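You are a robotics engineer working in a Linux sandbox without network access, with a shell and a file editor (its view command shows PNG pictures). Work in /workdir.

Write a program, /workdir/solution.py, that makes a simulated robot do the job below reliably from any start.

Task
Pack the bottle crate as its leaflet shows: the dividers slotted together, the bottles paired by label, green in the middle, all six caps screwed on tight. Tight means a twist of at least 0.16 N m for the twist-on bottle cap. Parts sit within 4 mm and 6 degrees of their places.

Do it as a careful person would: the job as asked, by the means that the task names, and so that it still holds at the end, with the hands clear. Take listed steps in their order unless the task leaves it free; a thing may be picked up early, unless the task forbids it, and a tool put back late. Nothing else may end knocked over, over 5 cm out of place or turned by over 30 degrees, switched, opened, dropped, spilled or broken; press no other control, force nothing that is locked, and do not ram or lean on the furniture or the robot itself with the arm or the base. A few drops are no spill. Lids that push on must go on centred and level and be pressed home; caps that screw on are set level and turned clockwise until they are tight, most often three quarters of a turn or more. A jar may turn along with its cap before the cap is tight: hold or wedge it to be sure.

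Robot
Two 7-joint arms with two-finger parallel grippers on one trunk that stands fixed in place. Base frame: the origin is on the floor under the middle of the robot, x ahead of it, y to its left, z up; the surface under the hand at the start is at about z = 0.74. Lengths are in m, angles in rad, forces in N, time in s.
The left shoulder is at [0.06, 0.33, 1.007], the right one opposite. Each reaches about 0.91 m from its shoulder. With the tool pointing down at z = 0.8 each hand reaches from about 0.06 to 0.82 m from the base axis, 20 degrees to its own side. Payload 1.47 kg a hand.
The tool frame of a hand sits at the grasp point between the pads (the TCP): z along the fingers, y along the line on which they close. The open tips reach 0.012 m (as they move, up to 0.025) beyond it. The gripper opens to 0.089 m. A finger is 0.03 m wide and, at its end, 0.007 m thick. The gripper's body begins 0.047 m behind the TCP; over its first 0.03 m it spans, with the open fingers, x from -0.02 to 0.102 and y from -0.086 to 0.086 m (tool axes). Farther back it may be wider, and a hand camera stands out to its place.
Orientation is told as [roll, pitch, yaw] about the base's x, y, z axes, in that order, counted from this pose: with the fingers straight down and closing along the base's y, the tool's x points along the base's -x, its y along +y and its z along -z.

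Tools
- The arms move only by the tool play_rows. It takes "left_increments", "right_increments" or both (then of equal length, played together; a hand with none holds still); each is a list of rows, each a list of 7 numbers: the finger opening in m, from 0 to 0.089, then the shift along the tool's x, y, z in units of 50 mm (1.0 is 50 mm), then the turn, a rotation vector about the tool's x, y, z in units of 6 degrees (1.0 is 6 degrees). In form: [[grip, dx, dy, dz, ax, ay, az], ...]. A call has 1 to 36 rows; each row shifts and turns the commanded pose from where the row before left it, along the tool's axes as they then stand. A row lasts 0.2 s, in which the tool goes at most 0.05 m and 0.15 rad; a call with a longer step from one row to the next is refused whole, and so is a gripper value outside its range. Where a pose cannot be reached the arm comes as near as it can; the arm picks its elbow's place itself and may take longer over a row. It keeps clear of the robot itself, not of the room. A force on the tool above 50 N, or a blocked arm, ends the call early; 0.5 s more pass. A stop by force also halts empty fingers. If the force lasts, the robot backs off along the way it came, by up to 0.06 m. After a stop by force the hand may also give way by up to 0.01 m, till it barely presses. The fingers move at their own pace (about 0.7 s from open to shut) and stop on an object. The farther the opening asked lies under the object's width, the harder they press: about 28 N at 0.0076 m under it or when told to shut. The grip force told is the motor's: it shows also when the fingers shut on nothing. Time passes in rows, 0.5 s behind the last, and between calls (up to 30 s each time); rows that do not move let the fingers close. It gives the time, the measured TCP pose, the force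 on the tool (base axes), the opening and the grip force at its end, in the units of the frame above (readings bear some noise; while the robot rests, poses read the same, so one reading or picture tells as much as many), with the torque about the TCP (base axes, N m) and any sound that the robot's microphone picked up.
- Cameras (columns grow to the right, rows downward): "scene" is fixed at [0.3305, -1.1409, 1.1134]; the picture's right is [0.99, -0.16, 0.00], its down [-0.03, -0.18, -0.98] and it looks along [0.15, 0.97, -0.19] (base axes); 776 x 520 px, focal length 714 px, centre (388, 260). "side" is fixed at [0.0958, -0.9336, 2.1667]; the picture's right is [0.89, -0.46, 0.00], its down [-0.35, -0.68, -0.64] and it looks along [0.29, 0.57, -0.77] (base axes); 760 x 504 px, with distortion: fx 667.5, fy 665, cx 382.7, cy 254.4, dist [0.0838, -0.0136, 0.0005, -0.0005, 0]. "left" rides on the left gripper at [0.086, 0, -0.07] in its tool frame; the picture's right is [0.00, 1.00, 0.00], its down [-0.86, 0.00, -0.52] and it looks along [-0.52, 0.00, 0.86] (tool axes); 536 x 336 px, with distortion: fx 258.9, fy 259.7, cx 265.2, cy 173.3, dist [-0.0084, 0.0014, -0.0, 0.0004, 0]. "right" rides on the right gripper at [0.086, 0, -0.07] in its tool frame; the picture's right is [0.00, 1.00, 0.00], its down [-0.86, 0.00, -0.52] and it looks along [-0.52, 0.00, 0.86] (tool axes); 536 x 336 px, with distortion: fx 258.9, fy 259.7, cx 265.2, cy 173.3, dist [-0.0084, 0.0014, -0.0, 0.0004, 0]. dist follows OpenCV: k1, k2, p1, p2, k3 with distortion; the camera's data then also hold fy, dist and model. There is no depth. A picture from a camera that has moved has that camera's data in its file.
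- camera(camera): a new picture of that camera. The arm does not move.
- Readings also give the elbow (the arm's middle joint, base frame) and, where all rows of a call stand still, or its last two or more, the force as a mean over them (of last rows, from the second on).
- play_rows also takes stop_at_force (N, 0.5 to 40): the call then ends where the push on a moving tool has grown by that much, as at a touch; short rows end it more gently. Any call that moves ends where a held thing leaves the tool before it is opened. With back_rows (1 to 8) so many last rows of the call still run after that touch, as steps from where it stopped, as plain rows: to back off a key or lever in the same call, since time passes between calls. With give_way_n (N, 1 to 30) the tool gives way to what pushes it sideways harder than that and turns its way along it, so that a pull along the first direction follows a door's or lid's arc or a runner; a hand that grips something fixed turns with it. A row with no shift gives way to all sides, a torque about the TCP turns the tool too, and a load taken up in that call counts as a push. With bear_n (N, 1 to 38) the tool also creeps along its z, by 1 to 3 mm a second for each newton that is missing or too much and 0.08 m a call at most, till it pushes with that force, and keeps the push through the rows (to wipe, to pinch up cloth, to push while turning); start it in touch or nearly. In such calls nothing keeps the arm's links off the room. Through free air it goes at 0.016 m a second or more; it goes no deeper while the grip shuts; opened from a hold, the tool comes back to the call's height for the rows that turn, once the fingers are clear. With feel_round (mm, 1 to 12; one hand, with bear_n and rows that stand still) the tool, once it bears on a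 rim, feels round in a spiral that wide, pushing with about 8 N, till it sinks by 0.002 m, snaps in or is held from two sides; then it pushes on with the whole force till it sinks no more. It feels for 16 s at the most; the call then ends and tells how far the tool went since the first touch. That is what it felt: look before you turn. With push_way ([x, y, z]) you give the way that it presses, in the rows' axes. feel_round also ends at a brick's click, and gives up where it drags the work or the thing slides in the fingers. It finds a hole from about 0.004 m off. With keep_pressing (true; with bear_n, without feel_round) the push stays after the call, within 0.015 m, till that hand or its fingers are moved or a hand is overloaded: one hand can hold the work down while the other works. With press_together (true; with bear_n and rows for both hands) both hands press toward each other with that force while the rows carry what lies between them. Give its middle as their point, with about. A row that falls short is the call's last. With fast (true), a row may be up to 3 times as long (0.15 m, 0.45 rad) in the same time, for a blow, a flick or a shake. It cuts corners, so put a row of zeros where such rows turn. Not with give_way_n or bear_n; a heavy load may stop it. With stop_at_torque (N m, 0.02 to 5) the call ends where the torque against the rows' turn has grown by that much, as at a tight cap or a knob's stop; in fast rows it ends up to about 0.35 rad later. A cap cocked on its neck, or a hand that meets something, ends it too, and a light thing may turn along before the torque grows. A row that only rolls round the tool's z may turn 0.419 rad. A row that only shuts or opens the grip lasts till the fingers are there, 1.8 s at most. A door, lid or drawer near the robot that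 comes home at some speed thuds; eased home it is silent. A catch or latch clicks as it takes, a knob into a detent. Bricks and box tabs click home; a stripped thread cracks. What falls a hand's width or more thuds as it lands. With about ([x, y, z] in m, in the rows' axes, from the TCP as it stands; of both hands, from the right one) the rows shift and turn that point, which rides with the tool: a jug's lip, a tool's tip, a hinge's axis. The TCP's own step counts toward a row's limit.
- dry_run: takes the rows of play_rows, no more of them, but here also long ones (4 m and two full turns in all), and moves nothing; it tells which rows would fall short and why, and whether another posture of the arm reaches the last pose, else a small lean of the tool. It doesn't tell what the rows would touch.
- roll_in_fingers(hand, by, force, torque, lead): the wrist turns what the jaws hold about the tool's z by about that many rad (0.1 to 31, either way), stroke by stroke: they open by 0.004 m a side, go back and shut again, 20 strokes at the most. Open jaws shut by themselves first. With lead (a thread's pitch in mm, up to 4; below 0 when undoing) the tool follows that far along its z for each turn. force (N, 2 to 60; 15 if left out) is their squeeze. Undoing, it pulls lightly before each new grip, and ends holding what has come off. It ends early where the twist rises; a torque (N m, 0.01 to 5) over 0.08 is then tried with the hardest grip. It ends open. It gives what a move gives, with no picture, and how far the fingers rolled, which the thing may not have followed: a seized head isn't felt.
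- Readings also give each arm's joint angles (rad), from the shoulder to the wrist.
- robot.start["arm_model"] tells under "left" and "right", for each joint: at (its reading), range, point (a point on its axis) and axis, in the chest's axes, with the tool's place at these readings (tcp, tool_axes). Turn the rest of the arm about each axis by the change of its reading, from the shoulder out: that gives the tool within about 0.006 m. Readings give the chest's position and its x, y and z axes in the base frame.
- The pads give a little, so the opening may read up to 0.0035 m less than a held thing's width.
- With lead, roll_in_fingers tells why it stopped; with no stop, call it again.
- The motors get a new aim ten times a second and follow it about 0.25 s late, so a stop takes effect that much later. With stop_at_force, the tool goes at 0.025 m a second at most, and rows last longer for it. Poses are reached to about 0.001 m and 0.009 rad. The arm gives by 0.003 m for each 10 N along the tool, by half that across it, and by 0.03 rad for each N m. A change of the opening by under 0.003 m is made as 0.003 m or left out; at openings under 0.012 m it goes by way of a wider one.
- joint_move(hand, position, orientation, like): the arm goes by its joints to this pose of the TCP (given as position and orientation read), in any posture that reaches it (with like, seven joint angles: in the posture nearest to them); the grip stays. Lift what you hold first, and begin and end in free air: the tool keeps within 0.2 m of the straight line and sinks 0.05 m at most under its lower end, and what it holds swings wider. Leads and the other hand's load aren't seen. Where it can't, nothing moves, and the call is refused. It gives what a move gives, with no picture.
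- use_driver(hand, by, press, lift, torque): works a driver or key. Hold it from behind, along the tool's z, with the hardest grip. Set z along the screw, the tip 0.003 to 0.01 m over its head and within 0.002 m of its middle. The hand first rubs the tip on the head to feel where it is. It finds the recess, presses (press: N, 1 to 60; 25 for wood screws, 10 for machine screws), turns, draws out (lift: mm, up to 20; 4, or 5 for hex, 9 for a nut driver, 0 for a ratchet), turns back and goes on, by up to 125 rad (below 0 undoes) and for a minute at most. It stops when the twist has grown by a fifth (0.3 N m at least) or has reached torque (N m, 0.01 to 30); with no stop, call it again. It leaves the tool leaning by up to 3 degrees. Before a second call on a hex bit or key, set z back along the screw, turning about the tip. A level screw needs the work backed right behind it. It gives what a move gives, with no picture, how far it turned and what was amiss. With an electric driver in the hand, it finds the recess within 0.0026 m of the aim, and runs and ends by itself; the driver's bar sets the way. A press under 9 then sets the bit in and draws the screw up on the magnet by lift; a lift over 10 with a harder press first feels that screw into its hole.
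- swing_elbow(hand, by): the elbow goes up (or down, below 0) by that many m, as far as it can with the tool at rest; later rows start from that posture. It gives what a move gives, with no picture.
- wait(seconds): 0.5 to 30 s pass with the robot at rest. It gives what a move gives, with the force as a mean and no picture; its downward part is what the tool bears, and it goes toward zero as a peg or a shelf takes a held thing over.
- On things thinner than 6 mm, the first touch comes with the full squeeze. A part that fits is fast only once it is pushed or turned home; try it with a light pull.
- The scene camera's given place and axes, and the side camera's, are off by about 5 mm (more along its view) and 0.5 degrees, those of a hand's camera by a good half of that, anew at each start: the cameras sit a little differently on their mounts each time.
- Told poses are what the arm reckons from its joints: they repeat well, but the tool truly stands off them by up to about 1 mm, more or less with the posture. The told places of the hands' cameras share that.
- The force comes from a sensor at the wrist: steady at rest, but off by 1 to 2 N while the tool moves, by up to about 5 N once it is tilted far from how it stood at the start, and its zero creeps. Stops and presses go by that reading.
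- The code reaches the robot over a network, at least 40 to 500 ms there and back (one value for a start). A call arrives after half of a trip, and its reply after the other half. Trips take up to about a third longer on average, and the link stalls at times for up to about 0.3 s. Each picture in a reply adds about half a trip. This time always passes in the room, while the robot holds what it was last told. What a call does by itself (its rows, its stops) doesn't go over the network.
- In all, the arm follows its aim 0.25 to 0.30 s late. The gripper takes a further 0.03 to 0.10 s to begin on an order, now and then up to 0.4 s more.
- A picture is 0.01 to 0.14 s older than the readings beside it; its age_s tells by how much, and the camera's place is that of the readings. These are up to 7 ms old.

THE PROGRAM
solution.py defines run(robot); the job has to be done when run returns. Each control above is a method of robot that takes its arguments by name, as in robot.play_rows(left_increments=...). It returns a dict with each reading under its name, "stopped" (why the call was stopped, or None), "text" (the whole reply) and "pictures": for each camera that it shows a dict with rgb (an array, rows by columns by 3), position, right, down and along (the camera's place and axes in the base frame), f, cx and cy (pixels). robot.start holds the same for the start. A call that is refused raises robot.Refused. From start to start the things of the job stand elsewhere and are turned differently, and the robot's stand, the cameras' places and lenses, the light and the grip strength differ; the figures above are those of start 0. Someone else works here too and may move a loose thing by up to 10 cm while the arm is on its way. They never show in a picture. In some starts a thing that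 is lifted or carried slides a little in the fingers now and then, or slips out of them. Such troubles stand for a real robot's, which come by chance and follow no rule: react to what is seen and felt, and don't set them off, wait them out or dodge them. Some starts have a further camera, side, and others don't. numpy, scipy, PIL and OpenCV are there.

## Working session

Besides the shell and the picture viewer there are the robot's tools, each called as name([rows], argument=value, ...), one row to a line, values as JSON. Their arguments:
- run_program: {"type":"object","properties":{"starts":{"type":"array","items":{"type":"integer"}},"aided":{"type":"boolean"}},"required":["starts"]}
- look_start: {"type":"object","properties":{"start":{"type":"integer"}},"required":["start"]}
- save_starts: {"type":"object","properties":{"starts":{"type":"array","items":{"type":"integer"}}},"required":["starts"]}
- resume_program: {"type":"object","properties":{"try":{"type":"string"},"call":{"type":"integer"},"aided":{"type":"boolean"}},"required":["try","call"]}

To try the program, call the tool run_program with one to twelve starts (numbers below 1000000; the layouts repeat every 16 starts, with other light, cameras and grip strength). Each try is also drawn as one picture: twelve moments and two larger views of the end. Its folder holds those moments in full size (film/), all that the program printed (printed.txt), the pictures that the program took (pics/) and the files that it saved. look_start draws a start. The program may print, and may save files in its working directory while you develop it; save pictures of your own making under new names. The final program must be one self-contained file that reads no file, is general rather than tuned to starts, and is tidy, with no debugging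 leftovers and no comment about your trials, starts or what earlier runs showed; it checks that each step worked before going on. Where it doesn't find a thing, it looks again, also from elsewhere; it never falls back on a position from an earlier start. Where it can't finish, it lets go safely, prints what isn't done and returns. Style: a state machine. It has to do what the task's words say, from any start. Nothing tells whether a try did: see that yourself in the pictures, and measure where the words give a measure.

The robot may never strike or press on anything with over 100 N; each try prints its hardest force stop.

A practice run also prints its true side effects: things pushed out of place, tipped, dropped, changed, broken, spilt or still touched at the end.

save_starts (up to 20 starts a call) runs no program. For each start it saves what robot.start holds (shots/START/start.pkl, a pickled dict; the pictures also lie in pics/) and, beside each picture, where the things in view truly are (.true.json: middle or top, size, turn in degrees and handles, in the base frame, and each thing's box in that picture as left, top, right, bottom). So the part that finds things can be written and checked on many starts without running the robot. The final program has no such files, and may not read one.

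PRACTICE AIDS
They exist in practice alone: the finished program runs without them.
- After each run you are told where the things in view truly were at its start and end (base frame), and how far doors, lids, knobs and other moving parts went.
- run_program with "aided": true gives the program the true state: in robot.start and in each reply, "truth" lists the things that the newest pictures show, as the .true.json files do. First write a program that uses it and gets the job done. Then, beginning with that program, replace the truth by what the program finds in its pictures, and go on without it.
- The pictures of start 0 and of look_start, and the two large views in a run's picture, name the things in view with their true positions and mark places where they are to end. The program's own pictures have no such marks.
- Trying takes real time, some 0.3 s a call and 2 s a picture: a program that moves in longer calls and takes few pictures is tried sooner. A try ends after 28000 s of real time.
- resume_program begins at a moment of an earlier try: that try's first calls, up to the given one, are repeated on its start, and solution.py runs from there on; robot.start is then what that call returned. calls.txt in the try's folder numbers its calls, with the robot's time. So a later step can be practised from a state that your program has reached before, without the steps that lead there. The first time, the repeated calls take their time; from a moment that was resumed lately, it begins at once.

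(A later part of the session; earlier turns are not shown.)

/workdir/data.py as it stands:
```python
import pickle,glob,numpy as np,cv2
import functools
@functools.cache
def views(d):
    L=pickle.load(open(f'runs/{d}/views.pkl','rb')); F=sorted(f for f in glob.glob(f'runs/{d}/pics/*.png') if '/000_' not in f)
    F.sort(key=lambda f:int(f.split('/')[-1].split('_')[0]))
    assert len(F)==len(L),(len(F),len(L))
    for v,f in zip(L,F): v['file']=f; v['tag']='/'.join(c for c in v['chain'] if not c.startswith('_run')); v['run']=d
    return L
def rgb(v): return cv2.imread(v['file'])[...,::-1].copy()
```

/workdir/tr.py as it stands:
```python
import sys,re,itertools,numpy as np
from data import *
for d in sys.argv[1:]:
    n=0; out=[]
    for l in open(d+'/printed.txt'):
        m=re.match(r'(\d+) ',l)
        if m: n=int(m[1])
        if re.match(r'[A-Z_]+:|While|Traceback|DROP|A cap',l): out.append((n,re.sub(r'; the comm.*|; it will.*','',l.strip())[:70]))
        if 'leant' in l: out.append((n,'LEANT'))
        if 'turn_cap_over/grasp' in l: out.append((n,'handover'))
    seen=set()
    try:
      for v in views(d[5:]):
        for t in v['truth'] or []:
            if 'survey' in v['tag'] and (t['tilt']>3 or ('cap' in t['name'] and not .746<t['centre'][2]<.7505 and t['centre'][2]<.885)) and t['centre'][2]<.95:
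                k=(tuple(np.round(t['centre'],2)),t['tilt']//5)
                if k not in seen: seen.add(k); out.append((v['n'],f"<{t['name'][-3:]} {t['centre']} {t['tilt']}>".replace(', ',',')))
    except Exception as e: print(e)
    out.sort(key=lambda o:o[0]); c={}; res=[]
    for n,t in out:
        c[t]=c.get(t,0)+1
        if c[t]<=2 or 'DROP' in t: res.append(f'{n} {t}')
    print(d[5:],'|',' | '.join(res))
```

```bash
cd /workdir && ls && ls runs | tail -15 && python tr.py runs/023_* 2>&1 | tail -60
```

```text
bak
base.py
build.sh
camq.py
capt.py
cover.py
cstat.py
cw.py
data.py
ed.py
ev.py
ev_a.py
ev_b.py
ev_c.py
ev_cal.py
ev_d.py
ev_dim.py
ev_fall.py
ev_fit.py
ev_held.py
ev_r.py
ev_stock.py
ev_sur.py
ev_sur2.py
ev_up.py
ev_up2.py
ev_wb.py
fin.py
iktest.py
kin.py
lg.sh
meas.py
mkprep.py
mont.py
mounts.pkl
moved.py
p_core.py
p_core_old.py
p_dev.py
p_job.py
p_job_old.py
p_truth.py
p_vision.py
p_vision_old.py
pics
plan_test.py
prep.py
prep_drop.py
relyaw.py
rep.py
runs
shots
solution.py
st.py
start0
tr.py
util.py
021_start706
021_start727
021_start744
023_start1001
023_start1002
023_start1011
023_start1012
023_start1013
023_start1015
023_start1019
023_start15
023_start2
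023_start3
023_start5
023_start6
023_start1001 | 
023_start1002 | 275 PLACE_BOTTLE: stopped in row 7 (left hand): the held thing left the to
023_start1011 | 60 SET_CRATE: the fingers met something on their way down
023_start1012 | 
023_start1013 | 118 FIT_DIVIDER: stopped in row 10 (right hand): the held thing left the t | 129 <der [0.619,-0.158,0.756] 90> | 149 TAKE_DIVIDER: the fingers closed to 0.0000 m, which is no short divide | 178 TAKE_DIVIDER: the fingers closed to 0.0000 m, which is no short divide
023_start1015 | 
023_start1019 | 
023_start15 | 
023_start2 | 240 PLACE_BOTTLE: the crate is not seen
023_start3 | 92 TAKE_DIVIDER: stopped in row 3 (right hand): the held thing left the t
023_start5 | 282 TAKE_CAP: the cap is not seen
023_start6 | 54 SET_CRATE: stopped in row 8 (right hand): the held thing left the tool | 59 <cap [0.369,0.152,0.748] 180> | 208 TAKE_BOTTLE: the green bottle has left the fingers | 389 START_CAP: the cap has slid in the fingers | 421 START_CAP: the cap has slid in the fingers | 488 handover
```

```bash
cd /workdir && cat p_core.py
```

```text
"""Pack a bottle crate as its leaflet shows: dividers, red, green and blue pair, caps.

The empty crate is set lengthwise where both hands reach every cell.  The right hand fits
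the dividers and the caps, the left hand the bottles.  Each cap is tightened from above
while the other hand holds its bottle from the side.  All places come from the hand cameras.
"""
from collections import Counter
from contextlib import suppress
from dataclasses import dataclass, field, replace
from enum import Enum, IntEnum, auto

import cv2
import numpy as np
from scipy.spatial.transform import Rotation

# The things, in m and N.
TABLE = 0.74
CRATE_HALF = np.array([0.101, 0.0695])
WALL = 0.008
FLOOR = TABLE + WALL
RIM = TABLE + 0.075
CELL = 0.063
DIVIDERS = {"long divider": 0.184, "short divider": 0.121}
DIVIDER_H, DIVIDER_T = 0.062, 0.003
RACK_HALF = np.array([0.062, 0.06])
RACK_PITCH, RACK_POSTS = 0.042, 0.047
RACK_SLOTS = {1: "long divider", 0: "short divider", -1: "short divider"}
BOTTLE_R, NECK_R, MOUTH_R, LIP = 0.027, 0.0165, 0.0152, 0.0025
LABEL_H = (0.016, 0.091)
BOTTLE_H, NECK_H, BODY_H = 0.148, 0.123, 0.094
CAP_R, CAP_H = 0.02, 0.016
CAP_BASE = FLOOR + 0.1355

# The leaflet's plan, in the crate's frame and in the leaflet's order.
SEATS = [(0.0, 0.0, 0.0), (CELL / 2, 0.0, np.pi / 2), (-CELL / 2, 0.0, np.pi / 2)]
LABELS = {1: "red", 0: "green", -1: "blue"}
CELLS = [(column, row) for column in LABELS for row in (-1, 1)]

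# The robot.
OPEN = 0.089
WRIST_REACH, WRIST_BACK, WRIST_ASIDE = 0.638, 0.247, 0.076
WRIST_ROLL, EASY_ROLL = 2.82, 1.7
CAMERA_TILT = 0.545
REST_POSTURE = [-0.2, 0.1, 0.0, 1.65, 0.0, 1.45, -0.9]
SIDE_POSTURE = [-0.4, 0.3, 0.0, 2.0, 1.3, 1.8, -2.4]
TRAVEL_Z = 0.95
SINK_STEP = 0.016
MARGIN = 0.004
TOOL_DOWN = np.diag([-1.0, 1.0, -1.0])
TIGHT_TWIST = 0.26


class Trouble(Exception):
    """A step did not work as it should."""


# ------------------------------------------------------------------ geometry

def heading(angle):
    return np.array([np.cos(angle), np.sin(angle)])


def wrap(angle, period=2 * np.pi):
    return (angle + period / 2) % period - period / 2


def dist(a, b):
    return float(np.hypot(a[0] - b[0], a[1] - b[1]))


def placed(place, points):
    """Base coordinates of points (2D or 3D) given in the frame of place = (x, y, yaw)."""
    out = np.array(points, float)
    c, s = heading(place[2])
    out[..., :2] = out[..., :2] @ np.array([[c, s], [-s, c]]) + place[:2]
    return out


def within(place, points):
    """The reverse of placed."""
    out = np.array(points, float)
    c, s = heading(place[2])
    out[..., :2] = (out[..., :2] - place[:2]) @ np.array([[c, -s], [s, c]])
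    return out


def raised(pose, height):
    return np.add(pose, [0, 0, height, 0, 0])


def backed(pose, distance):
    """The pose shifted level toward its yaw, which is where the hand leans with a pitch above 0."""
    return np.add(pose, [*(distance * heading(pose[3])), 0, 0, 0])


def lattice(*axes):
    return np.stack(np.meshgrid(*axes, indexing="ij"), -1).reshape(-1, len(axes))


def tool_axes(yaw, pitch, roll=0.0):
    return Rotation.from_euler("xyz", [roll, pitch, yaw]).as_matrix() @ TOOL_DOWN


def block(place, half, top):
    """A solid that stands on the table: x, y, yaw, half sizes, corner radius, top."""
    return (*place, *half, 0.0, top)


def post(xy, radius, top):
    return (xy[0], xy[1], 0.0, 0.0, 0.0, radius, top)


def gaps(points, solids):
    """Distance from each point to the nearest solid; below 0 inside one."""
    out = np.full(points.shape[:-1], 1.0)
    for *place, half_x, half_y, radius, top in solids:
        over = np.abs(within(place, points[..., :2])) - [half_x, half_y]
        flat = np.linalg.norm(np.maximum(over, 0), axis=-1) + np.minimum(over.max(-1), 0) - radius
        out = np.minimum(out, np.maximum(flat, points[..., 2] - top))
    return out


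def finger_parts(opening):
    """One finger and its links, in the tool's frame, as convex pieces."""
    tip = 0.025 - 0.013 * (max(opening, 0) / OPEN) ** 2.5
    backs = [0, 0.017, 0.034, 0.038, 0.042, 0.049, 0.056, 0.063, 0.07]
    levels = [lattice([-0.016, 0, 0.016], [opening / 2, opening / 2 + thick], [tip - back])
              for back, thick in zip(backs, np.interp(backs, [0, 0.034, 0.042, 0.07], [0.008, 0.009, 0.02, 0.042]))]
    return [np.vstack(pair) for pair in zip(levels, levels[1:])]


def hand_points(pose, opening):
    """Points on the fingers, their links, the gripper's body and its cameras."""
    parts = [lattice([-0.038, 0, 0.038], np.linspace(-0.052, 0.052, 5), [-0.075, -0.11, -0.15]),
             lattice([0.065, 0.085, 0.105], [-0.022, 0, 0.022], [-0.05, -0.09]),
             lattice([-0.072, -0.05], [-0.022, 0, 0.022], [-0.1, -0.14])]
    parts += [side * piece for piece in finger_parts(opening) for side in ([1, 1, 1], [1, -1, 1])]
    return np.vstack(parts) @ tool_axes(*pose[3:]).T + pose[:3]


# ------------------------------------------------------------------ what is known

class Stage(IntEnum):
    EMPTY = 0
    BOTTLE = 1
    CAPPED = 2
    TIGHT = 3


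def name_of(kind):
    return f"{kind} bottle" if kind in LABELS.values() else kind


@dataclass(eq=False)
class Thing:
    """A loose cap, or a loose bottle named by its label's colour.

    A cap that has fallen may lie raised, and tilted about its middle by a level rotation vector.
    """
    kind: str
    xy: np.ndarray
    base: float = TABLE
    tilt: tuple = (0.0, 0.0)

    def flat(self):
        return self.base == TABLE and not any(self.tilt)

    def on_edge(self):
        return np.hypot(*self.tilt) > 1

    def solid(self):
        radius, height = (CAP_R, CAP_H) if self.kind == "cap" else (BOTTLE_R, BOTTLE_H)
        return post(self.xy, radius, self.base + height + radius * np.sin(np.hypot(*self.tilt)))


@dataclass
class World:
    """Where things stand and how far the job has come.

    A place is (x, y, yaw).  The extent is the hull of where things first stood, so it lies on the table.
    """
    crate: np.ndarray = None
    rack: np.ndarray = None
    extent: np.ndarray = None
    racked: list = field(default_factory=lambda: list(RACK_SLOTS))
    fitted: int = 0
    loose: list = field(default_factory=list)
    stage: dict = field(default_factory=lambda: dict.fromkeys(CELLS, Stage.EMPTY))

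    def middle(self, cell, crate=None):
        return placed(self.crate if crate is None else crate, [cell[0] * CELL, cell[1] * CELL / 2])

    def seat(self, index):
        return np.array([*placed(self.crate, SEATS[index][:2]), self.crate[2] + SEATS[index][2]])

    def slot(self, slot):
        return np.array([*placed(self.rack, [slot * RACK_PITCH, 0]), self.rack[2] + np.pi / 2])

    def cells(self, *stages):
        return [cell for cell in CELLS if self.stage[cell] in stages]

    def next_cell(self):
        return min(CELLS, key=self.stage.get)

    def needs(self, cell):
        """The loose things that a cell still lacks, in their order."""
        return [LABELS[cell[0]], "cap"][self.stage[cell]:]

    def nearest(self, kind, xy):
        """The loose things of a kind, the nearest to xy first."""
        return sorted((thing for thing in self.loose if thing.kind == kind), key=lambda thing: dist(thing.xy, xy))

    def progress(self):
        return self.fitted + sum(self.stage.values())

    def crate_solids(self):
        solids = [block(self.crate, CRATE_HALF, RIM)]
        for cell in self.cells(Stage.BOTTLE, Stage.CAPPED, Stage.TIGHT):
            solids += [post(self.middle(cell), BOTTLE_R, FLOOR + (BODY_H + NECK_H) / 2),
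                       post(self.middle(cell), CAP_R, CAP_BASE + CAP_H)]
        return solids

    def rack_solids(self):
        """The rack's plate, which fingertips may graze, its posts and its dividers."""
        solids = [block(self.rack, RACK_HALF, FLOOR - MARGIN)]
        solids += [block((*placed(self.slot(slot), [end, 0]), self.rack[2]), (0.009, 0.008), FLOOR + 0.02)
                   for slot in RACK_SLOTS for end in (-RACK_POSTS, RACK_POSTS)]
        return solids + [block(self.slot(slot), (DIVIDERS[RACK_SLOTS[slot]] / 2, DIVIDER_T), FLOOR + DIVIDER_H)
                         for slot in self.racked]

    def solids(self, but=None):
        return self.crate_solids() + self.rack_solids() + [t.solid() for t in self.loose if t is not but]


# ------------------------------------------------------------------ arms

class Arm:
    """One arm, with the kind of thing that it carries and its hold on that.

    A pose is (x, y, z, yaw, pitch); yaw counts on past a half turn.  A hold is the pose that the
    tool has while the thing stands upright at the origin, with yaw and y left out: (x, z, pitch).
    """

    def __init__(self, robot, name):
        self.robot, self.name = robot, name
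        self.side = 1 if name == "left" else -1
        self.reply = robot.start
        self.shoulder = np.add(robot.start["chest position"], [0.06, 0.33 * self.side, 0])
        self.rest = np.array([0.55, 0.42 * self.side, 1.08, 0.75 * np.pi * self.side, 0])
        self.opening = OPEN
        self.load = self.hold = None
        self.aim = self.frame()
        self.pose = np.array([*self.aim[0], 0, 0])

    def reading(self, key):
        return np.array(self.reply[f"{self.name}_{key}"], float)

    def frame(self):
        """The measured place and axes of the tool."""
        roll, pitch, yaw = self.reading("orientation")
        return self.reading("position"), tool_axes(yaw, pitch, roll)

    def bearing(self, xy):
        return np.arctan2(xy[1] - self.shoulder[1], xy[0] - self.shoulder[0])

    def easy_yaw(self, xy):
        """The yaw in the middle of the wrist's range over xy."""
        return self.bearing(xy) + self.side * np.pi

    def yaw_range(self, xy):
        return self.easy_yaw(xy) + np.array([-WRIST_ROLL, WRIST_ROLL])

    def yaws(self, xy, yaw, period=2 * np.pi):
        """Those of yaw + k * period that the wrist allows over xy, the nearest first."""
        low, high = self.yaw_range(xy)
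        allowed = np.arange(low + (yaw - low) % period, high, period)
        return sorted(allowed, key=lambda a: abs(a - self.pose[3]))

    def spare(self, pose):
        """How much farther the arm could stretch at this pose."""
        axis = tool_axes(*pose[3:])[:, 2]
        offset = np.asarray(pose[:3]) - WRIST_BACK * axis - self.shoulder
        along = offset @ axis
        return WRIST_REACH - np.hypot(along, np.linalg.norm(offset - along * axis) - WRIST_ASIDE)

    def in_reach(self, pose):
        """The pose, drawn toward the shoulder as far as needed."""
        pose = np.array(pose, float)
        for _ in range(4):
            pose[:2] += min(self.spare(pose), 0) * heading(self.bearing(pose))
        return pose

    def rate(self, pose, opening, solids):
        """How good a pose is: below 0 out of reach or in a thing, higher with more room and less turning."""
        room = gaps(hand_points(pose, opening), solids).min() - MARGIN
        if self.spare(pose) < 0 or room < 0:
            return min(self.spare(pose), room)
        strain = max(abs(pose[3] - self.easy_yaw(pose)) - EASY_ROLL, 0)
        return 1 + min(room, 0.02) - 0.001 * abs(pose[3] - self.pose[3]) - 0.02 * strain

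    def play(self, rows, **options):
        rows = [[float(v) for v in (self.opening, *row)] for row in rows]
        for first in range(0, len(rows), 36):
            self.reply = self.robot.play_rows(**{f"{self.name}_increments": rows[first:first + 36]}, **options)
            if self.reply["stopped"]:
                break
        return self.reply["stopped"]

    def adopt(self):
        """Take the measured pose for the commanded one."""
        self.aim = self.frame()
        place, axes = self.aim
        level = axes[:, 1] if axes[2, 2] < -0.3 else np.cross(axes[:, 2], [0, 0, 1])
        yaw = self.pose[3] + wrap(np.arctan2(-level[0], level[1]) - self.pose[3])
        pitch = np.arctan2(-axes[:2, 2] @ heading(yaw), -axes[2, 2])
        self.pose = np.array([*place, yaw, pitch])

    def error(self):
        place, axes = self.frame()
        return np.linalg.norm(place - self.aim[0]), Rotation.from_matrix(axes.T @ self.aim[1]).magnitude()

    def unroll(self):
        """The rows that bring the fingers' closing line back to the level."""
        axes = tool_axes(*self.pose[3:])
        turn = Rotation.from_matrix(self.aim[1].T @ axes).as_rotvec()
        count = int(np.linalg.norm(turn) / 0.12 + 0.87)
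        if count:
            self.aim = self.aim[0], axes
        return [[0, 0, 0, *(turn / count / np.radians(6))] for _ in range(count)]

    def move(self, *poses, step=0.04, touch=None):
        """Go through the poses.  With touch (N), stop at a contact and tell whether there was one."""
        rows = self.unroll()
        for goal in map(self.in_reach, poses):
            start, change = self.pose, goal - self.pose
            only_rolls = np.abs(np.delete(change, 3)).max() < 1e-9 and np.allclose(self.aim[1], tool_axes(*start[3:]))
            count = max(np.linalg.norm(change[:3]) / step, -change[2] / SINK_STEP,
                        np.hypot(*change[3:]) / (0.4 if only_rolls else 0.13), 1)
            for pose in np.linspace(start, goal, int(np.ceil(count)) + 1)[1:]:
                place, axes = self.in_reach(pose)[:3], tool_axes(*pose[3:])
                turn = Rotation.from_matrix(self.aim[1].T @ axes).as_rotvec()
                rows.append([*((place - self.aim[0]) @ self.aim[1] / 0.05), *(turn / np.radians(6))])
                self.aim = place, axes
            self.pose = goal
        stopped = self.play(rows, **({"stop_at_force": touch} if touch else {}))
        shift, turn = self.error()
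        if touch and stopped and "as was asked" in stopped:
            way = change[:3] / max(np.linalg.norm(change[:3]), 1e-9)
            self.pose[:3] += way * (way @ (self.frame()[0] - self.pose[:3]))
            self.aim = self.pose[:3].copy(), self.aim[1]
            return True
        if stopped or shift > 0.008 or turn > 0.06:
            self.adopt()
            raise Trouble(stopped or f"the {self.name} hand fell short by {shift:.3f} m and {turn:.2f} rad")
        return False

    def blocked(self, pose, force):
        """Creep to a pose; tell whether something stops the hand on its way, and again at a second go."""
        return all(self.move(pose, step=0.005, touch=force) for _ in range(2))

    def land(self, pose, force, step=0.005):
        """Creep down to a pose and slowly on; return how far from its height the hand is stopped, if at all."""
        touched = self.move(*(raised(pose, -depth) for depth in np.linspace(0, 0.01, 6)), step=step, touch=force)
        return abs(self.pose[2] - pose[2]) if touched else np.inf

    def at(self, xy=None, z=None, yaw=None, pitch=None):
        """The commanded pose with some of its parts replaced."""
        new = [*((None, None) if xy is None else xy[:2]), z, yaw, pitch]
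        return np.array([old if value is None else value for old, value in zip(self.pose, new)])

    def travel(self, pose, step=0.04):
        """Go up, across with the hand and its load above the bottles, and down."""
        hang = self.hold[1] if self.load else 0.1 * np.sin(self.pose[4]) ** 2
        height = TRAVEL_Z + max(hang - 0.035, 0)
        over = np.array(pose, float)
        over[2] = max(over[2], height)
        way = [self.at(z=height)] if self.pose[2] < height - 0.002 else []
        self.move(*way, over, *([pose] if over[2] > pose[2] else []), step=step)

    def settle(self, pose):
        """Go to a nearby pose in free air and take out what error remains."""
        self.move(pose, step=0.02)
        for _ in range(2):
            shift, turn = self.error()
            if shift < 0.0009 and turn < 0.008:
                break
            self.aim = self.frame()
            self.move(pose)

    def roll(self, angle, step, **options):
        """Turn clockwise about the tool's axis; tell why it stopped early, if it did."""
        count = int(np.ceil(abs(angle) / step))
        yaw = self.pose[3]
        stopped = self.play([[0, 0, 0, 0, 0, angle / count / np.radians(6)]] * count, **options)
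        self.pose[3] = yaw - angle / 2
        self.adopt()
        return stopped

    def jaws(self, opening):
        self.opening = opening
        if self.play([[0] * 6]):
            self.adopt()
        return float(self.reading("grip_width"))

    def twist(self):
        """The torque about the vertical on the resting tool."""
        if self.play([[0] * 6] * 3):
            self.adopt()
        return self.reading("torque")[2]

    def has_bottle(self):
        return self.load in LABELS.values()

    def lean(self, pitch):
        """That pitch, unless a bottle has to be kept upright."""
        return self.hold[2] if self.has_bottle() else pitch

    def sideways(self):
        return self.pose[4] > 1.25

    def strained(self, winding=1.3):
        """Whether the upper arm has wound farther round than that, or the wrist has flipped."""
        angles = self.reading("joint angles")
        return abs(angles[2]) > winding or angles[5] < 0

    def swing(self, pose, posture):
        """Go to a pose by the joints."""
        self.reply = self.robot.joint_move(hand=self.name, position=[float(v) for v in pose[:3]],
                                           orientation=[0.0, float(pose[4]), float(pose[3])], like=posture)
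        self.pose = np.array(pose, float)
        self.adopt()
        if self.reply["stopped"]:
            raise Trouble(self.reply["stopped"])

    def park(self):
        """Get out of the other hand's way and, if the load allows that swing, into an easy posture."""
        if np.linalg.norm(self.pose[:3] - self.rest[:3]) > 0.01:
            try:
                self.travel([*self.rest[:3], np.clip(self.pose[3], *self.yaw_range(self.rest)), self.lean(0)])
            except Trouble:
                if self.has_bottle() or self.pose[2] < TRAVEL_Z + 0.03:
                    raise
            if not self.has_bottle():
                with suppress(self.robot.Refused):
                    self.swing(self.rest, REST_POSTURE)

    def face_inward(self):
        """Point the fingers level, toward the other hand."""
        self.park()
        self.swing([0.52, 0.33 * self.side, 1.05, np.pi / 2 * self.side, np.pi / 2], SIDE_POSTURE)
```

```bash
cd /workdir && sed -n 1,420p p_job.py
```

```text
# ------------------------------------------------------------------ grips

def hold_at(height, pad, pitch):
    """The hold in which a point of the pads (x and z in the tool) lies on the thing's axis at this height."""
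    x, _, z = [0, 0, height] - tool_axes(0, pitch) @ [pad[0], 0, pad[1]]
    return np.array([x, z, pitch])


CRATE_GRIP_Z = RIM - 0.005
DIVIDER_HOLDS = {"long divider": np.array([0, DIVIDER_H + 0.002, 0]),
                 "short divider": np.array([0.028, DIVIDER_H + 0.002, 0])}
CAP_HOLDS = [hold_at(height, (x, 0.023), pitch) for height, x, pitch in
             [(0.004, 0, 0), (0.009, 0, 0), (0.005, 0.003, -0.2), (0.0055, 0.006, -0.38),
              (0.009, -0.003, -0.2), (0.009, -0.002, -0.38), (0.0065, -0.01, 0.6)]]
NECK_HOLDS = [hold_at(NECK_H + 0.001 + 0.003 * np.tan(pitch) ** 2 + 0.01 / np.cos(pitch), (0, 0.014), pitch)
              for pitch in np.radians(np.arange(20, 61, 5))]
WIDTHS = {"crate": WALL, "cap": 2 * CAP_R, "shoulder": 0.047,
          **dict.fromkeys(DIVIDERS, DIVIDER_T), **dict.fromkeys(LABELS.values(), 2 * NECK_R)}
NUDGES = np.array([(0, 0), (0, 0), (1, 0), (-1, 0), (0, 1), (0, -1)])


def grip_pose(xy, base, yaw, hold):
    """The pose with that hold on a thing that stands at xy, on the height base."""
    return np.array([*(xy[:2] + hold[0] * heading(yaw)), base + hold[1], yaw, hold[2]])


def best_grip(arm, thing, hold, solids):
    """The roomiest pose with that hold on a cap or bottle from which it can be lifted, or None."""
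    if thing.kind != "cap":
        yaws, lift = arm.easy_yaw(thing.xy) + np.linspace(-0.6, 0.6, 5), 0.17
    elif thing.on_edge():
        yaws, lift = arm.yaws(thing.xy, np.arctan2(-thing.tilt[0], thing.tilt[1]), np.pi), 0.04
    else:
        yaws, lift = np.linspace(*arm.yaw_range(thing.xy), 48), 0.04
    poses = [grip_pose(thing.xy, thing.base, yaw, hold) for yaw in yaws]
    solids = [solid for solid in solids if gaps(np.append(thing.xy, 0), [solid]) < 0.2]
    rates = [arm.rate(pose, WIDTHS[thing.kind] + 0.014, solids) if arm.spare(raised(pose, lift)) > 0.003 else -1
             for pose in poses]
    return poses[int(np.argmax(rates))] if max(rates) > 0 else None


def best_hold(arm, stations, solids):
    """The first hold that serves for a cap or bottle at all these stations of its way, or None."""
    for hold in CAP_HOLDS if stations[0].kind == "cap" else NECK_HOLDS:
        if all(best_grip(arm, thing, hold, solids) is not None for thing in stations):
            return hold
    return None


def has(arm, kind):
    """Whether the fingers press on something as wide as this kind of thing."""
    width = WIDTHS[kind]
    return abs(arm.reading("grip_width") - width) < 0.0014 + 0.07 * width and arm.reading("grasp_force") > 5


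def still_has(arm, kind):
    if not has(arm, kind):
        raise Trouble(f"the {name_of(kind)} has left the fingers")


def grasp(arm, kind):
    width = arm.jaws(0)
    if not has(arm, kind):
        arm.jaws(min(max(width, WIDTHS[kind]) + 0.014, OPEN))
        raise Trouble(f"the fingers closed to {width:.4f} m, which is no {name_of(kind)}")


def reach_down(arm, pose):
    """Bring the open fingers down around something."""
    arm.settle(raised(pose, 0.034))
    if arm.blocked(pose, 5):
        raise Trouble("the fingers met something on their way down")


def lift(arm, kind, hold):
    """Raise a gripped thing gently, and make sure that it has come along."""
    arm.load, arm.hold = kind, hold
    arm.move(raised(arm.pose, 0.015), step=0.003)
    still_has(arm, kind)


def let_go(arm, kind):
    """Open the fingers a little and draw them up off the thing."""
    arm.jaws(WIDTHS[kind] + 0.013)
    arm.load = None
    arm.adopt()
    arm.move(raised(arm.pose, 0.04), step=0.02)


def draw_back(arm):
    """Withdraw a hand that points level."""
    arm.move(backed(arm.pose, 0.1), step=0.015)


# ------------------------------------------------------------------ the job

# The points of the table that are looked at from above: a first round, and a second if something is missing.
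SURVEYS = [[(0.55, 0.36), (0.8, 0.33), (0.62, 0.1), (0.52, -0.02), (0.74, -0.12), (0.56, -0.28)],
           [(0.42, 0.15), (0.5, 0.5), (0.84, 0.45), (0.8, 0.12),
            (0.62, -0.05), (0.76, -0.32), (0.44, -0.35), (0.44, -0.1)]]


class State(Enum):
    START = auto()
    SURVEY = auto()
    DECIDE = auto()
    SET_CRATE = auto()
    TAKE_DIVIDER = auto()
    FIT_DIVIDER = auto()
    TAKE_BOTTLE = auto()
    PLACE_BOTTLE = auto()
    TAKE_CAP = auto()
    TURN_CAP_OVER = auto()
    START_CAP = auto()
    TIGHTEN_CAP = auto()
    INSPECT = auto()
    PUT_DOWN = auto()
    RECOVER = auto()
    DONE = auto()
    GIVE_UP = auto()


class Job:
    """The state machine.  Each state is the method of its name and returns the next state."""

    def __init__(self, robot):
        self.robot = robot
        self.left, self.right = Arm(robot, "left"), Arm(robot, "right")
        self.arms = (self.left, self.right)
        self.eyes = Eyes(robot)
        self.world = World()
        self.troubles = Counter()

    def run(self):
        state = State.START
        while state not in (State.DONE, State.GIVE_UP):
            try:
                state = getattr(self, state.name.lower())()
            except (Trouble, self.robot.Refused, np.linalg.LinAlgError) as trouble:
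                print(f"{state.name}: {trouble}")
                state = State.RECOVER
            if state in (State.RECOVER, State.TURN_CAP_OVER):
                self.troubles[self.world.progress()] += 1
                state = state if self.setbacks() < 10 else State.GIVE_UP
        self.finish(state is State.DONE)

    def setbacks(self):
        """How often the present step of the job has gone wrong."""
        return self.troubles[self.world.progress()]

    # -------------------------------------------------------------- looking

    def other(self, arm):
        return self.right if arm is self.left else self.left

    def carrier(self):
        return next((arm for arm in self.arms if arm.load), None)

    def use(self, arm, to_carry=False):
        """Clear the other hand away, ease this one's posture (more readily before it takes a load), and return it."""
        self.other(arm).park()
        if arm.strained(0.5 if to_carry else 1.3) and not arm.has_bottle():
            arm.park()
        return arm

    def look_down(self, arm, xy, z, turn=0.0):
        """A picture down on xy, with the tool at height z."""
        yaw = arm.easy_yaw(xy) + turn
        arm.opening = arm.opening if arm.load else OPEN
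        arm.travel([*(xy[:2] + 0.07 * heading(yaw)), z, yaw, arm.lean(CAMERA_TILT)])
        return self.eyes.view(arm)

    def home_in(self, arm, hover, see):
        """Go to the pose that hover() gives and look from there, until the thing stays where it is."""
        for _ in range(4):
            pose = hover()
            arm.travel(pose)
            see(self.eyes.view(arm))
            if dist(pose, hover()) < 0.012:
                return
        raise Trouble("the thing does not stay in one place")

    def see_crate(self, *views):
        self.world.crate = fit_crate(views, self.world).require(0.62, "crate")

    def see_rack(self, *views):
        self.world.rack = fit_rack(views, self.world).require(0.55, "rack")

    def see_thing(self, view, thing, spread):
        thing.xy = fit_thing([view], self.world, thing, spread).require(0.35, name_of(thing.kind))

    def see_top(self, views, cell):
        """Where the mouth or the cap of the bottle in a cell is."""
        return fit_top(views, self.world, cell, self.world.stage[cell]).require(0.38, f"bottle's top in cell {cell}")

    def see_hold(self, arm):
        """Show a carried thing's side to the other hand's camera, to see how it sits in the fingers."""
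        other = self.other(self.use(arm))
        arm.travel(grip_pose(np.array([0.52, 0]), 0.936, np.pi * arm.side, arm.hold))
        still_has(arm, arm.load)
        other.opening = OPEN
        other.move([0.52, 0.17 * other.side, 1.015, np.pi / 2 * other.side, 1.35])
        view = self.eyes.view(other)
        other.park()
        fits = [fit_hold(view, arm.frame(), arm.load, arm.hold + [0, 0, slant]) for slant in (0, -0.2, 0.2, -0.4, 0.4)]
        arm.hold = max(fits, key=lambda one: one.support).require(0.4, f"{name_of(arm.load)} in the fingers")

    def calibrate(self, survey):
        """Learn how each hand camera sits on its mount, from pictures of the crate all round."""
        for arm in self.arms[::-1]:
            if arm.name in self.eyes.mounts:
                continue
            crate = find_crate(survey[self.left] + survey[self.right], World(), 0.3)
            if crate is None:
                return
            views = [self.look_down(self.use(arm), crate, 0.97, turn) for turn in (-1.0, 1.0)]
            for turn in (0.4, np.pi / 2, np.pi, 1.5 * np.pi)[::-arm.side]:
                arm.move([*crate[:2], TRAVEL_Z, arm.bearing(crate) + arm.side * turn, 0])
                views.append(self.eyes.view(arm))
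            self.eyes.mounts[arm.name] = fit_mount(views + survey[arm], crate)

    def take_stock(self, views):
        """Find everything in the views.  Return what is missing; unless more than caps is, update the world."""
        old = self.world
        world = replace(old, crate=None, rack=None, loose=[], stage=dict(old.stage))
        world.crate = find_crate(views, world, 0.62)
        if world.crate is None or len(self.eyes.mounts) < len(self.arms):
            return {"crate"}
        yaw = old.crate[2] if old.progress() else 0
        world.crate[2] = yaw + wrap(world.crate[2] - yaw, np.pi)
        world.rack = find_rack(views, world)
        if world.rack is None and world.racked:
            return {"rack"}
        world.rack = old.rack if world.rack is None else world.rack
        wanted = Counter(kind for cell in CELLS for kind in world.needs(cell)) - Counter(a.load for a in self.arms)
        for kind in sorted(wanted, key=lambda k: k == "cap"):
            world.loose += find_loose(views, world, kind, wanted[kind])
        missing, cell = wanted - Counter(thing.kind for thing in world.loose), world.next_cell()
        for kind in world.needs(cell)[:1]:
            if missing[kind] and fit_top(views, world, cell, world.stage[cell] + 1).support > 0.4:
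                world.stage[cell] = Stage(world.stage[cell] + 1)
                missing[kind] -= 1
        while missing["cap"] and (fallen := find_fallen(views, world)):
            world.loose += fallen
            missing["cap"] -= 1
        if set(+missing) <= {"cap"}:
            if world.extent is None:
                world.extent = cv2.convexHull(np.float32([solid[:2] for solid in world.solids()]))[:, 0]
            self.world = world
        return set(+missing)

    # -------------------------------------------------------------- finding out what to do

    def start(self):
        for arm in self.arms:
            arm.swing(arm.rest, REST_POSTURE)
        return State.SURVEY

    def survey(self):
        """Look the table over from above, and from more places if something is missing."""
        survey = {arm: [] for arm in self.arms}
        for stations in SURVEYS:
            for x, y in stations:
                arm = self.use(self.left if y > 0 else self.right)
                survey[arm].append(self.look_down(arm, np.array([x, y]), 1.1))
            self.calibrate(survey)
            missing = self.take_stock(survey[self.left] + survey[self.right])
            if not missing:
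                return State.DECIDE
        if missing == {"cap"}:
            print("A cap is out of sight; it will be looked for again when it is needed.")
            return State.DECIDE
        raise Trouble(f"not found: {', '.join(map(name_of, missing))}")

    def decide(self):
        world = self.world
        if self.right.load in DIVIDERS and self.setbacks() % 2:
            return State.FIT_DIVIDER
        if self.carrier():
            return State.PUT_DOWN
        if max(world.stage.values()) == Stage.EMPTY and self.crate_spare(world.crate) < 0:
            return State.SET_CRATE
        if world.fitted < len(SEATS):
            return State.TAKE_DIVIDER
        return {Stage.EMPTY: State.TAKE_BOTTLE, Stage.BOTTLE: State.TAKE_CAP,
                Stage.CAPPED: State.TIGHTEN_CAP, Stage.TIGHT: State.INSPECT}[world.stage[world.next_cell()]]

    # -------------------------------------------------------------- loose things

    def take(self, arm, thing, *onward):
        """Pick a loose cap or bottle up, with a hold that also serves at its onward stations."""
        solids = self.world.solids(but=thing)

        def grip():
            arm.hold = best_hold(arm, [thing, *onward], solids)
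            if arm.hold is None:
                raise Trouble(f"the {arm.name} hand cannot get at the {name_of(thing.kind)}")
            return best_grip(arm, thing, arm.hold, solids)

        self.use(arm, to_carry=True).opening = 0.07
        self.home_in(arm, lambda: raised(grip(), 0.16 if thing.kind == "cap" else 0.07),
                     lambda view: self.see_thing(view, thing, 0.014))
        arm.opening = 0.054
        if thing.kind == "cap":
            pose = grip()
            arm.move(raised(pose, 0.16), raised(pose, 0.04), step=0.03)
            self.see_thing(self.eyes.view(arm), thing, 0.006)
        reach_down(arm, grip_pose(thing.xy, thing.base, arm.pose[3], arm.hold))
        grasp(arm, thing.kind)
        self.world.loose.remove(thing)
        lift(arm, thing.kind, arm.hold)

    def free_spot(self, arm, solids):
        """The arm's load at a roomy place where it can be stood, and where the hand that packs it can take it."""
        kind, extent = arm.load, self.world.extent
        packer, easy = (self.right, CAP_HOLDS[0]) if kind == "cap" else (self.left, NECK_HOLDS[-2])
        spots = lattice(*(np.arange(low, high, 0.01) for low, high in zip(extent.min(0), extent.max(0))))
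        spots = spots[[cv2.pointPolygonTest(extent, tuple(spot), False) > 0
                       and all(dist(spot, a.shoulder) < 0.68 and a.side * spot[1] > -0.17 for a in (arm, packer))
                       for spot in spots]]
        room = gaps(np.c_[spots, np.zeros(len(spots))], solids)
        for index in np.argsort(0.04 * np.linalg.norm(spots - arm.pose[:2], axis=1) - np.minimum(room, 0.06))[:200]:
            thing = Thing(kind, spots[index])
            if room[index] > BOTTLE_R + 0.005 and all(best_grip(a, thing, h, solids) is not None
                                                      for a, h in ((arm, arm.hold), (packer, easy))):
                return thing
        raise Trouble("there is no free place on the table")

    def stand(self, arm, thing):
        """Stand the carried cap or bottle on the table, as that thing."""
        pose = best_grip(arm, thing, arm.hold, self.world.solids())
        arm.travel(raised(pose, 0.17), step=0.03)
        if not arm.blocked(raised(pose, -0.008), 4) or arm.pose[2] > pose[2] + 0.02:
            raise Trouble(f"the {name_of(thing.kind)} has not come down on the table")
        self.world.loose.append(thing)
        let_go(arm, thing.kind)

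    def shift(self, thing, keep_free=()):
        """Move a loose thing to a free place, with the hand that gets at it best.  A cap on its edge is tipped over."""
        solids = self.world.solids(but=thing)
        options = [(arm, best_hold(arm, [thing], solids)) for arm in self.arms[::-1 if thing.kind == "cap" else 1]]
        arm, hold = min(options, key=lambda option: np.inf if option[1] is None else abs(option[1][2]))
        if hold is None:
            raise Trouble(f"no hand can get at the {name_of(thing.kind)}")
        self.take(arm, thing)
        if thing.on_edge():
            arm.hold = CAP_HOLDS[-1]
        self.stand(arm, self.free_spot(arm, solids + list(keep_free)))

    def put_down(self):
        """Return what a hand still carries to the table, or to the rack."""
        for arm in self.arms:
            if arm.load in DIVIDERS:
                world, slot = self.world, list(RACK_SLOTS)[self.world.fitted]
                self.stand_divider(lambda: world.slot(slot), self.see_rack)
                world.racked.insert(0, slot)
            elif arm.load:
                self.stand(self.use(arm), self.free_spot(arm, self.world.solids()))
        return State.DECIDE

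    # -------------------------------------------------------------- the crate

    def crate_spare(self, crate):
        """Above 0 where a crate has a long side toward each hand and all its caps can be turned."""
        spares = [arm.spare([*self.world.middle(cell, crate), 0.94, 0, 0])
                  for cell in CELLS for arm in self.arms if arm is self.right or cell[1] < 0]
        return min(*spares, 0.05 * (0.45 - abs(crate[2])), crate[0] - 0.42)

    def in_the_way(self, goal):
        """The caps too near the crate's goal, and the bottles too near its way there."""
        way = [block(place, CRATE_HALF, RIM) for place in np.linspace(goal, self.world.crate, 6)[:-1]]
        return [thing for thing in self.world.loose
                if (gaps(np.append(thing.xy, 0), way[:1]) < 0.058 if thing.kind == "cap"
                    else gaps(np.append(thing.xy, 0), way) < 0.043)]

    def crate_goal(self):
        """The workable place for the crate that disturbs least and keeps it on the table."""
        world = self.world
        front = world.extent[:, 0].min() - CAP_R

        def cost(crate):
            points = placed(crate, CRATE_FLOOR)
            if self.crate_spare(crate) < 0.005 or gaps(points, world.rack_solids()).min() < 0.012:
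                return np.inf
            overhang = max(front - points[:, 0].min(), 0)
            return len(self.in_the_way(crate)) + 60 * overhang + 2 * dist(crate, world.crate) + abs(crate[2])

        goal = min(lattice(np.arange(0.45, 0.6, 0.01), np.arange(-0.12, 0.121, 0.015), [-0.3, -0.15, 0, 0.15, 0.3]),
                   key=cost)
        if cost(goal) == np.inf:
            raise Trouble("there is no workable place for the crate")
        return goal

    def crate_grip(self, goal, others):
        """The best hand, and its pose in the crate's frame, for carrying the crate to the goal by a wall."""
        crate, (half_x, half_y) = self.world.crate, CRATE_HALF - WALL / 2
        walls = [((0, sign * half_y), 0, 0) for sign in (-1, 1)]
        walls += [((sign * half_x, y), np.pi / 2, 0.5) for sign in (-1, 1) for y in (-0.028, 0.028)]
        options = []
        for arm in self.arms:
            for point, direction, penalty in walls:
                ends = [placed(place, point) for place in (crate, goal)]
                for yaw in np.array(arm.yaws(ends[0], crate[2] + direction, np.pi)) - crate[2]:
                    low, high = arm.yaw_range(ends[1])
                    for pitch in (0, -0.35, 0.35) if low < goal[2] + yaw < high else ():
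                        poses = [np.array([*xy, CRATE_GRIP_Z, place[2] + yaw, pitch])
                                 for xy, place in zip(ends, (crate, goal))]
                        rate = min(arm.rate(pose, 0.04, others) for pose in poses)
                        spare = min(arm.spare(raised(pose, 0.1)) for pose in poses)
                        options.append((rate + min(spare, 0.02) - penalty - 0.2 * abs(pitch), arm, (point, yaw, pitch)))
        rate, arm, grip = max(options, key=lambda option: option[0])
        if rate < 0:
            raise Trouble("no hand can get at the crate")
        return arm, grip

    def set_crate(self):
        world = self.world
        goal = self.crate_goal()
```

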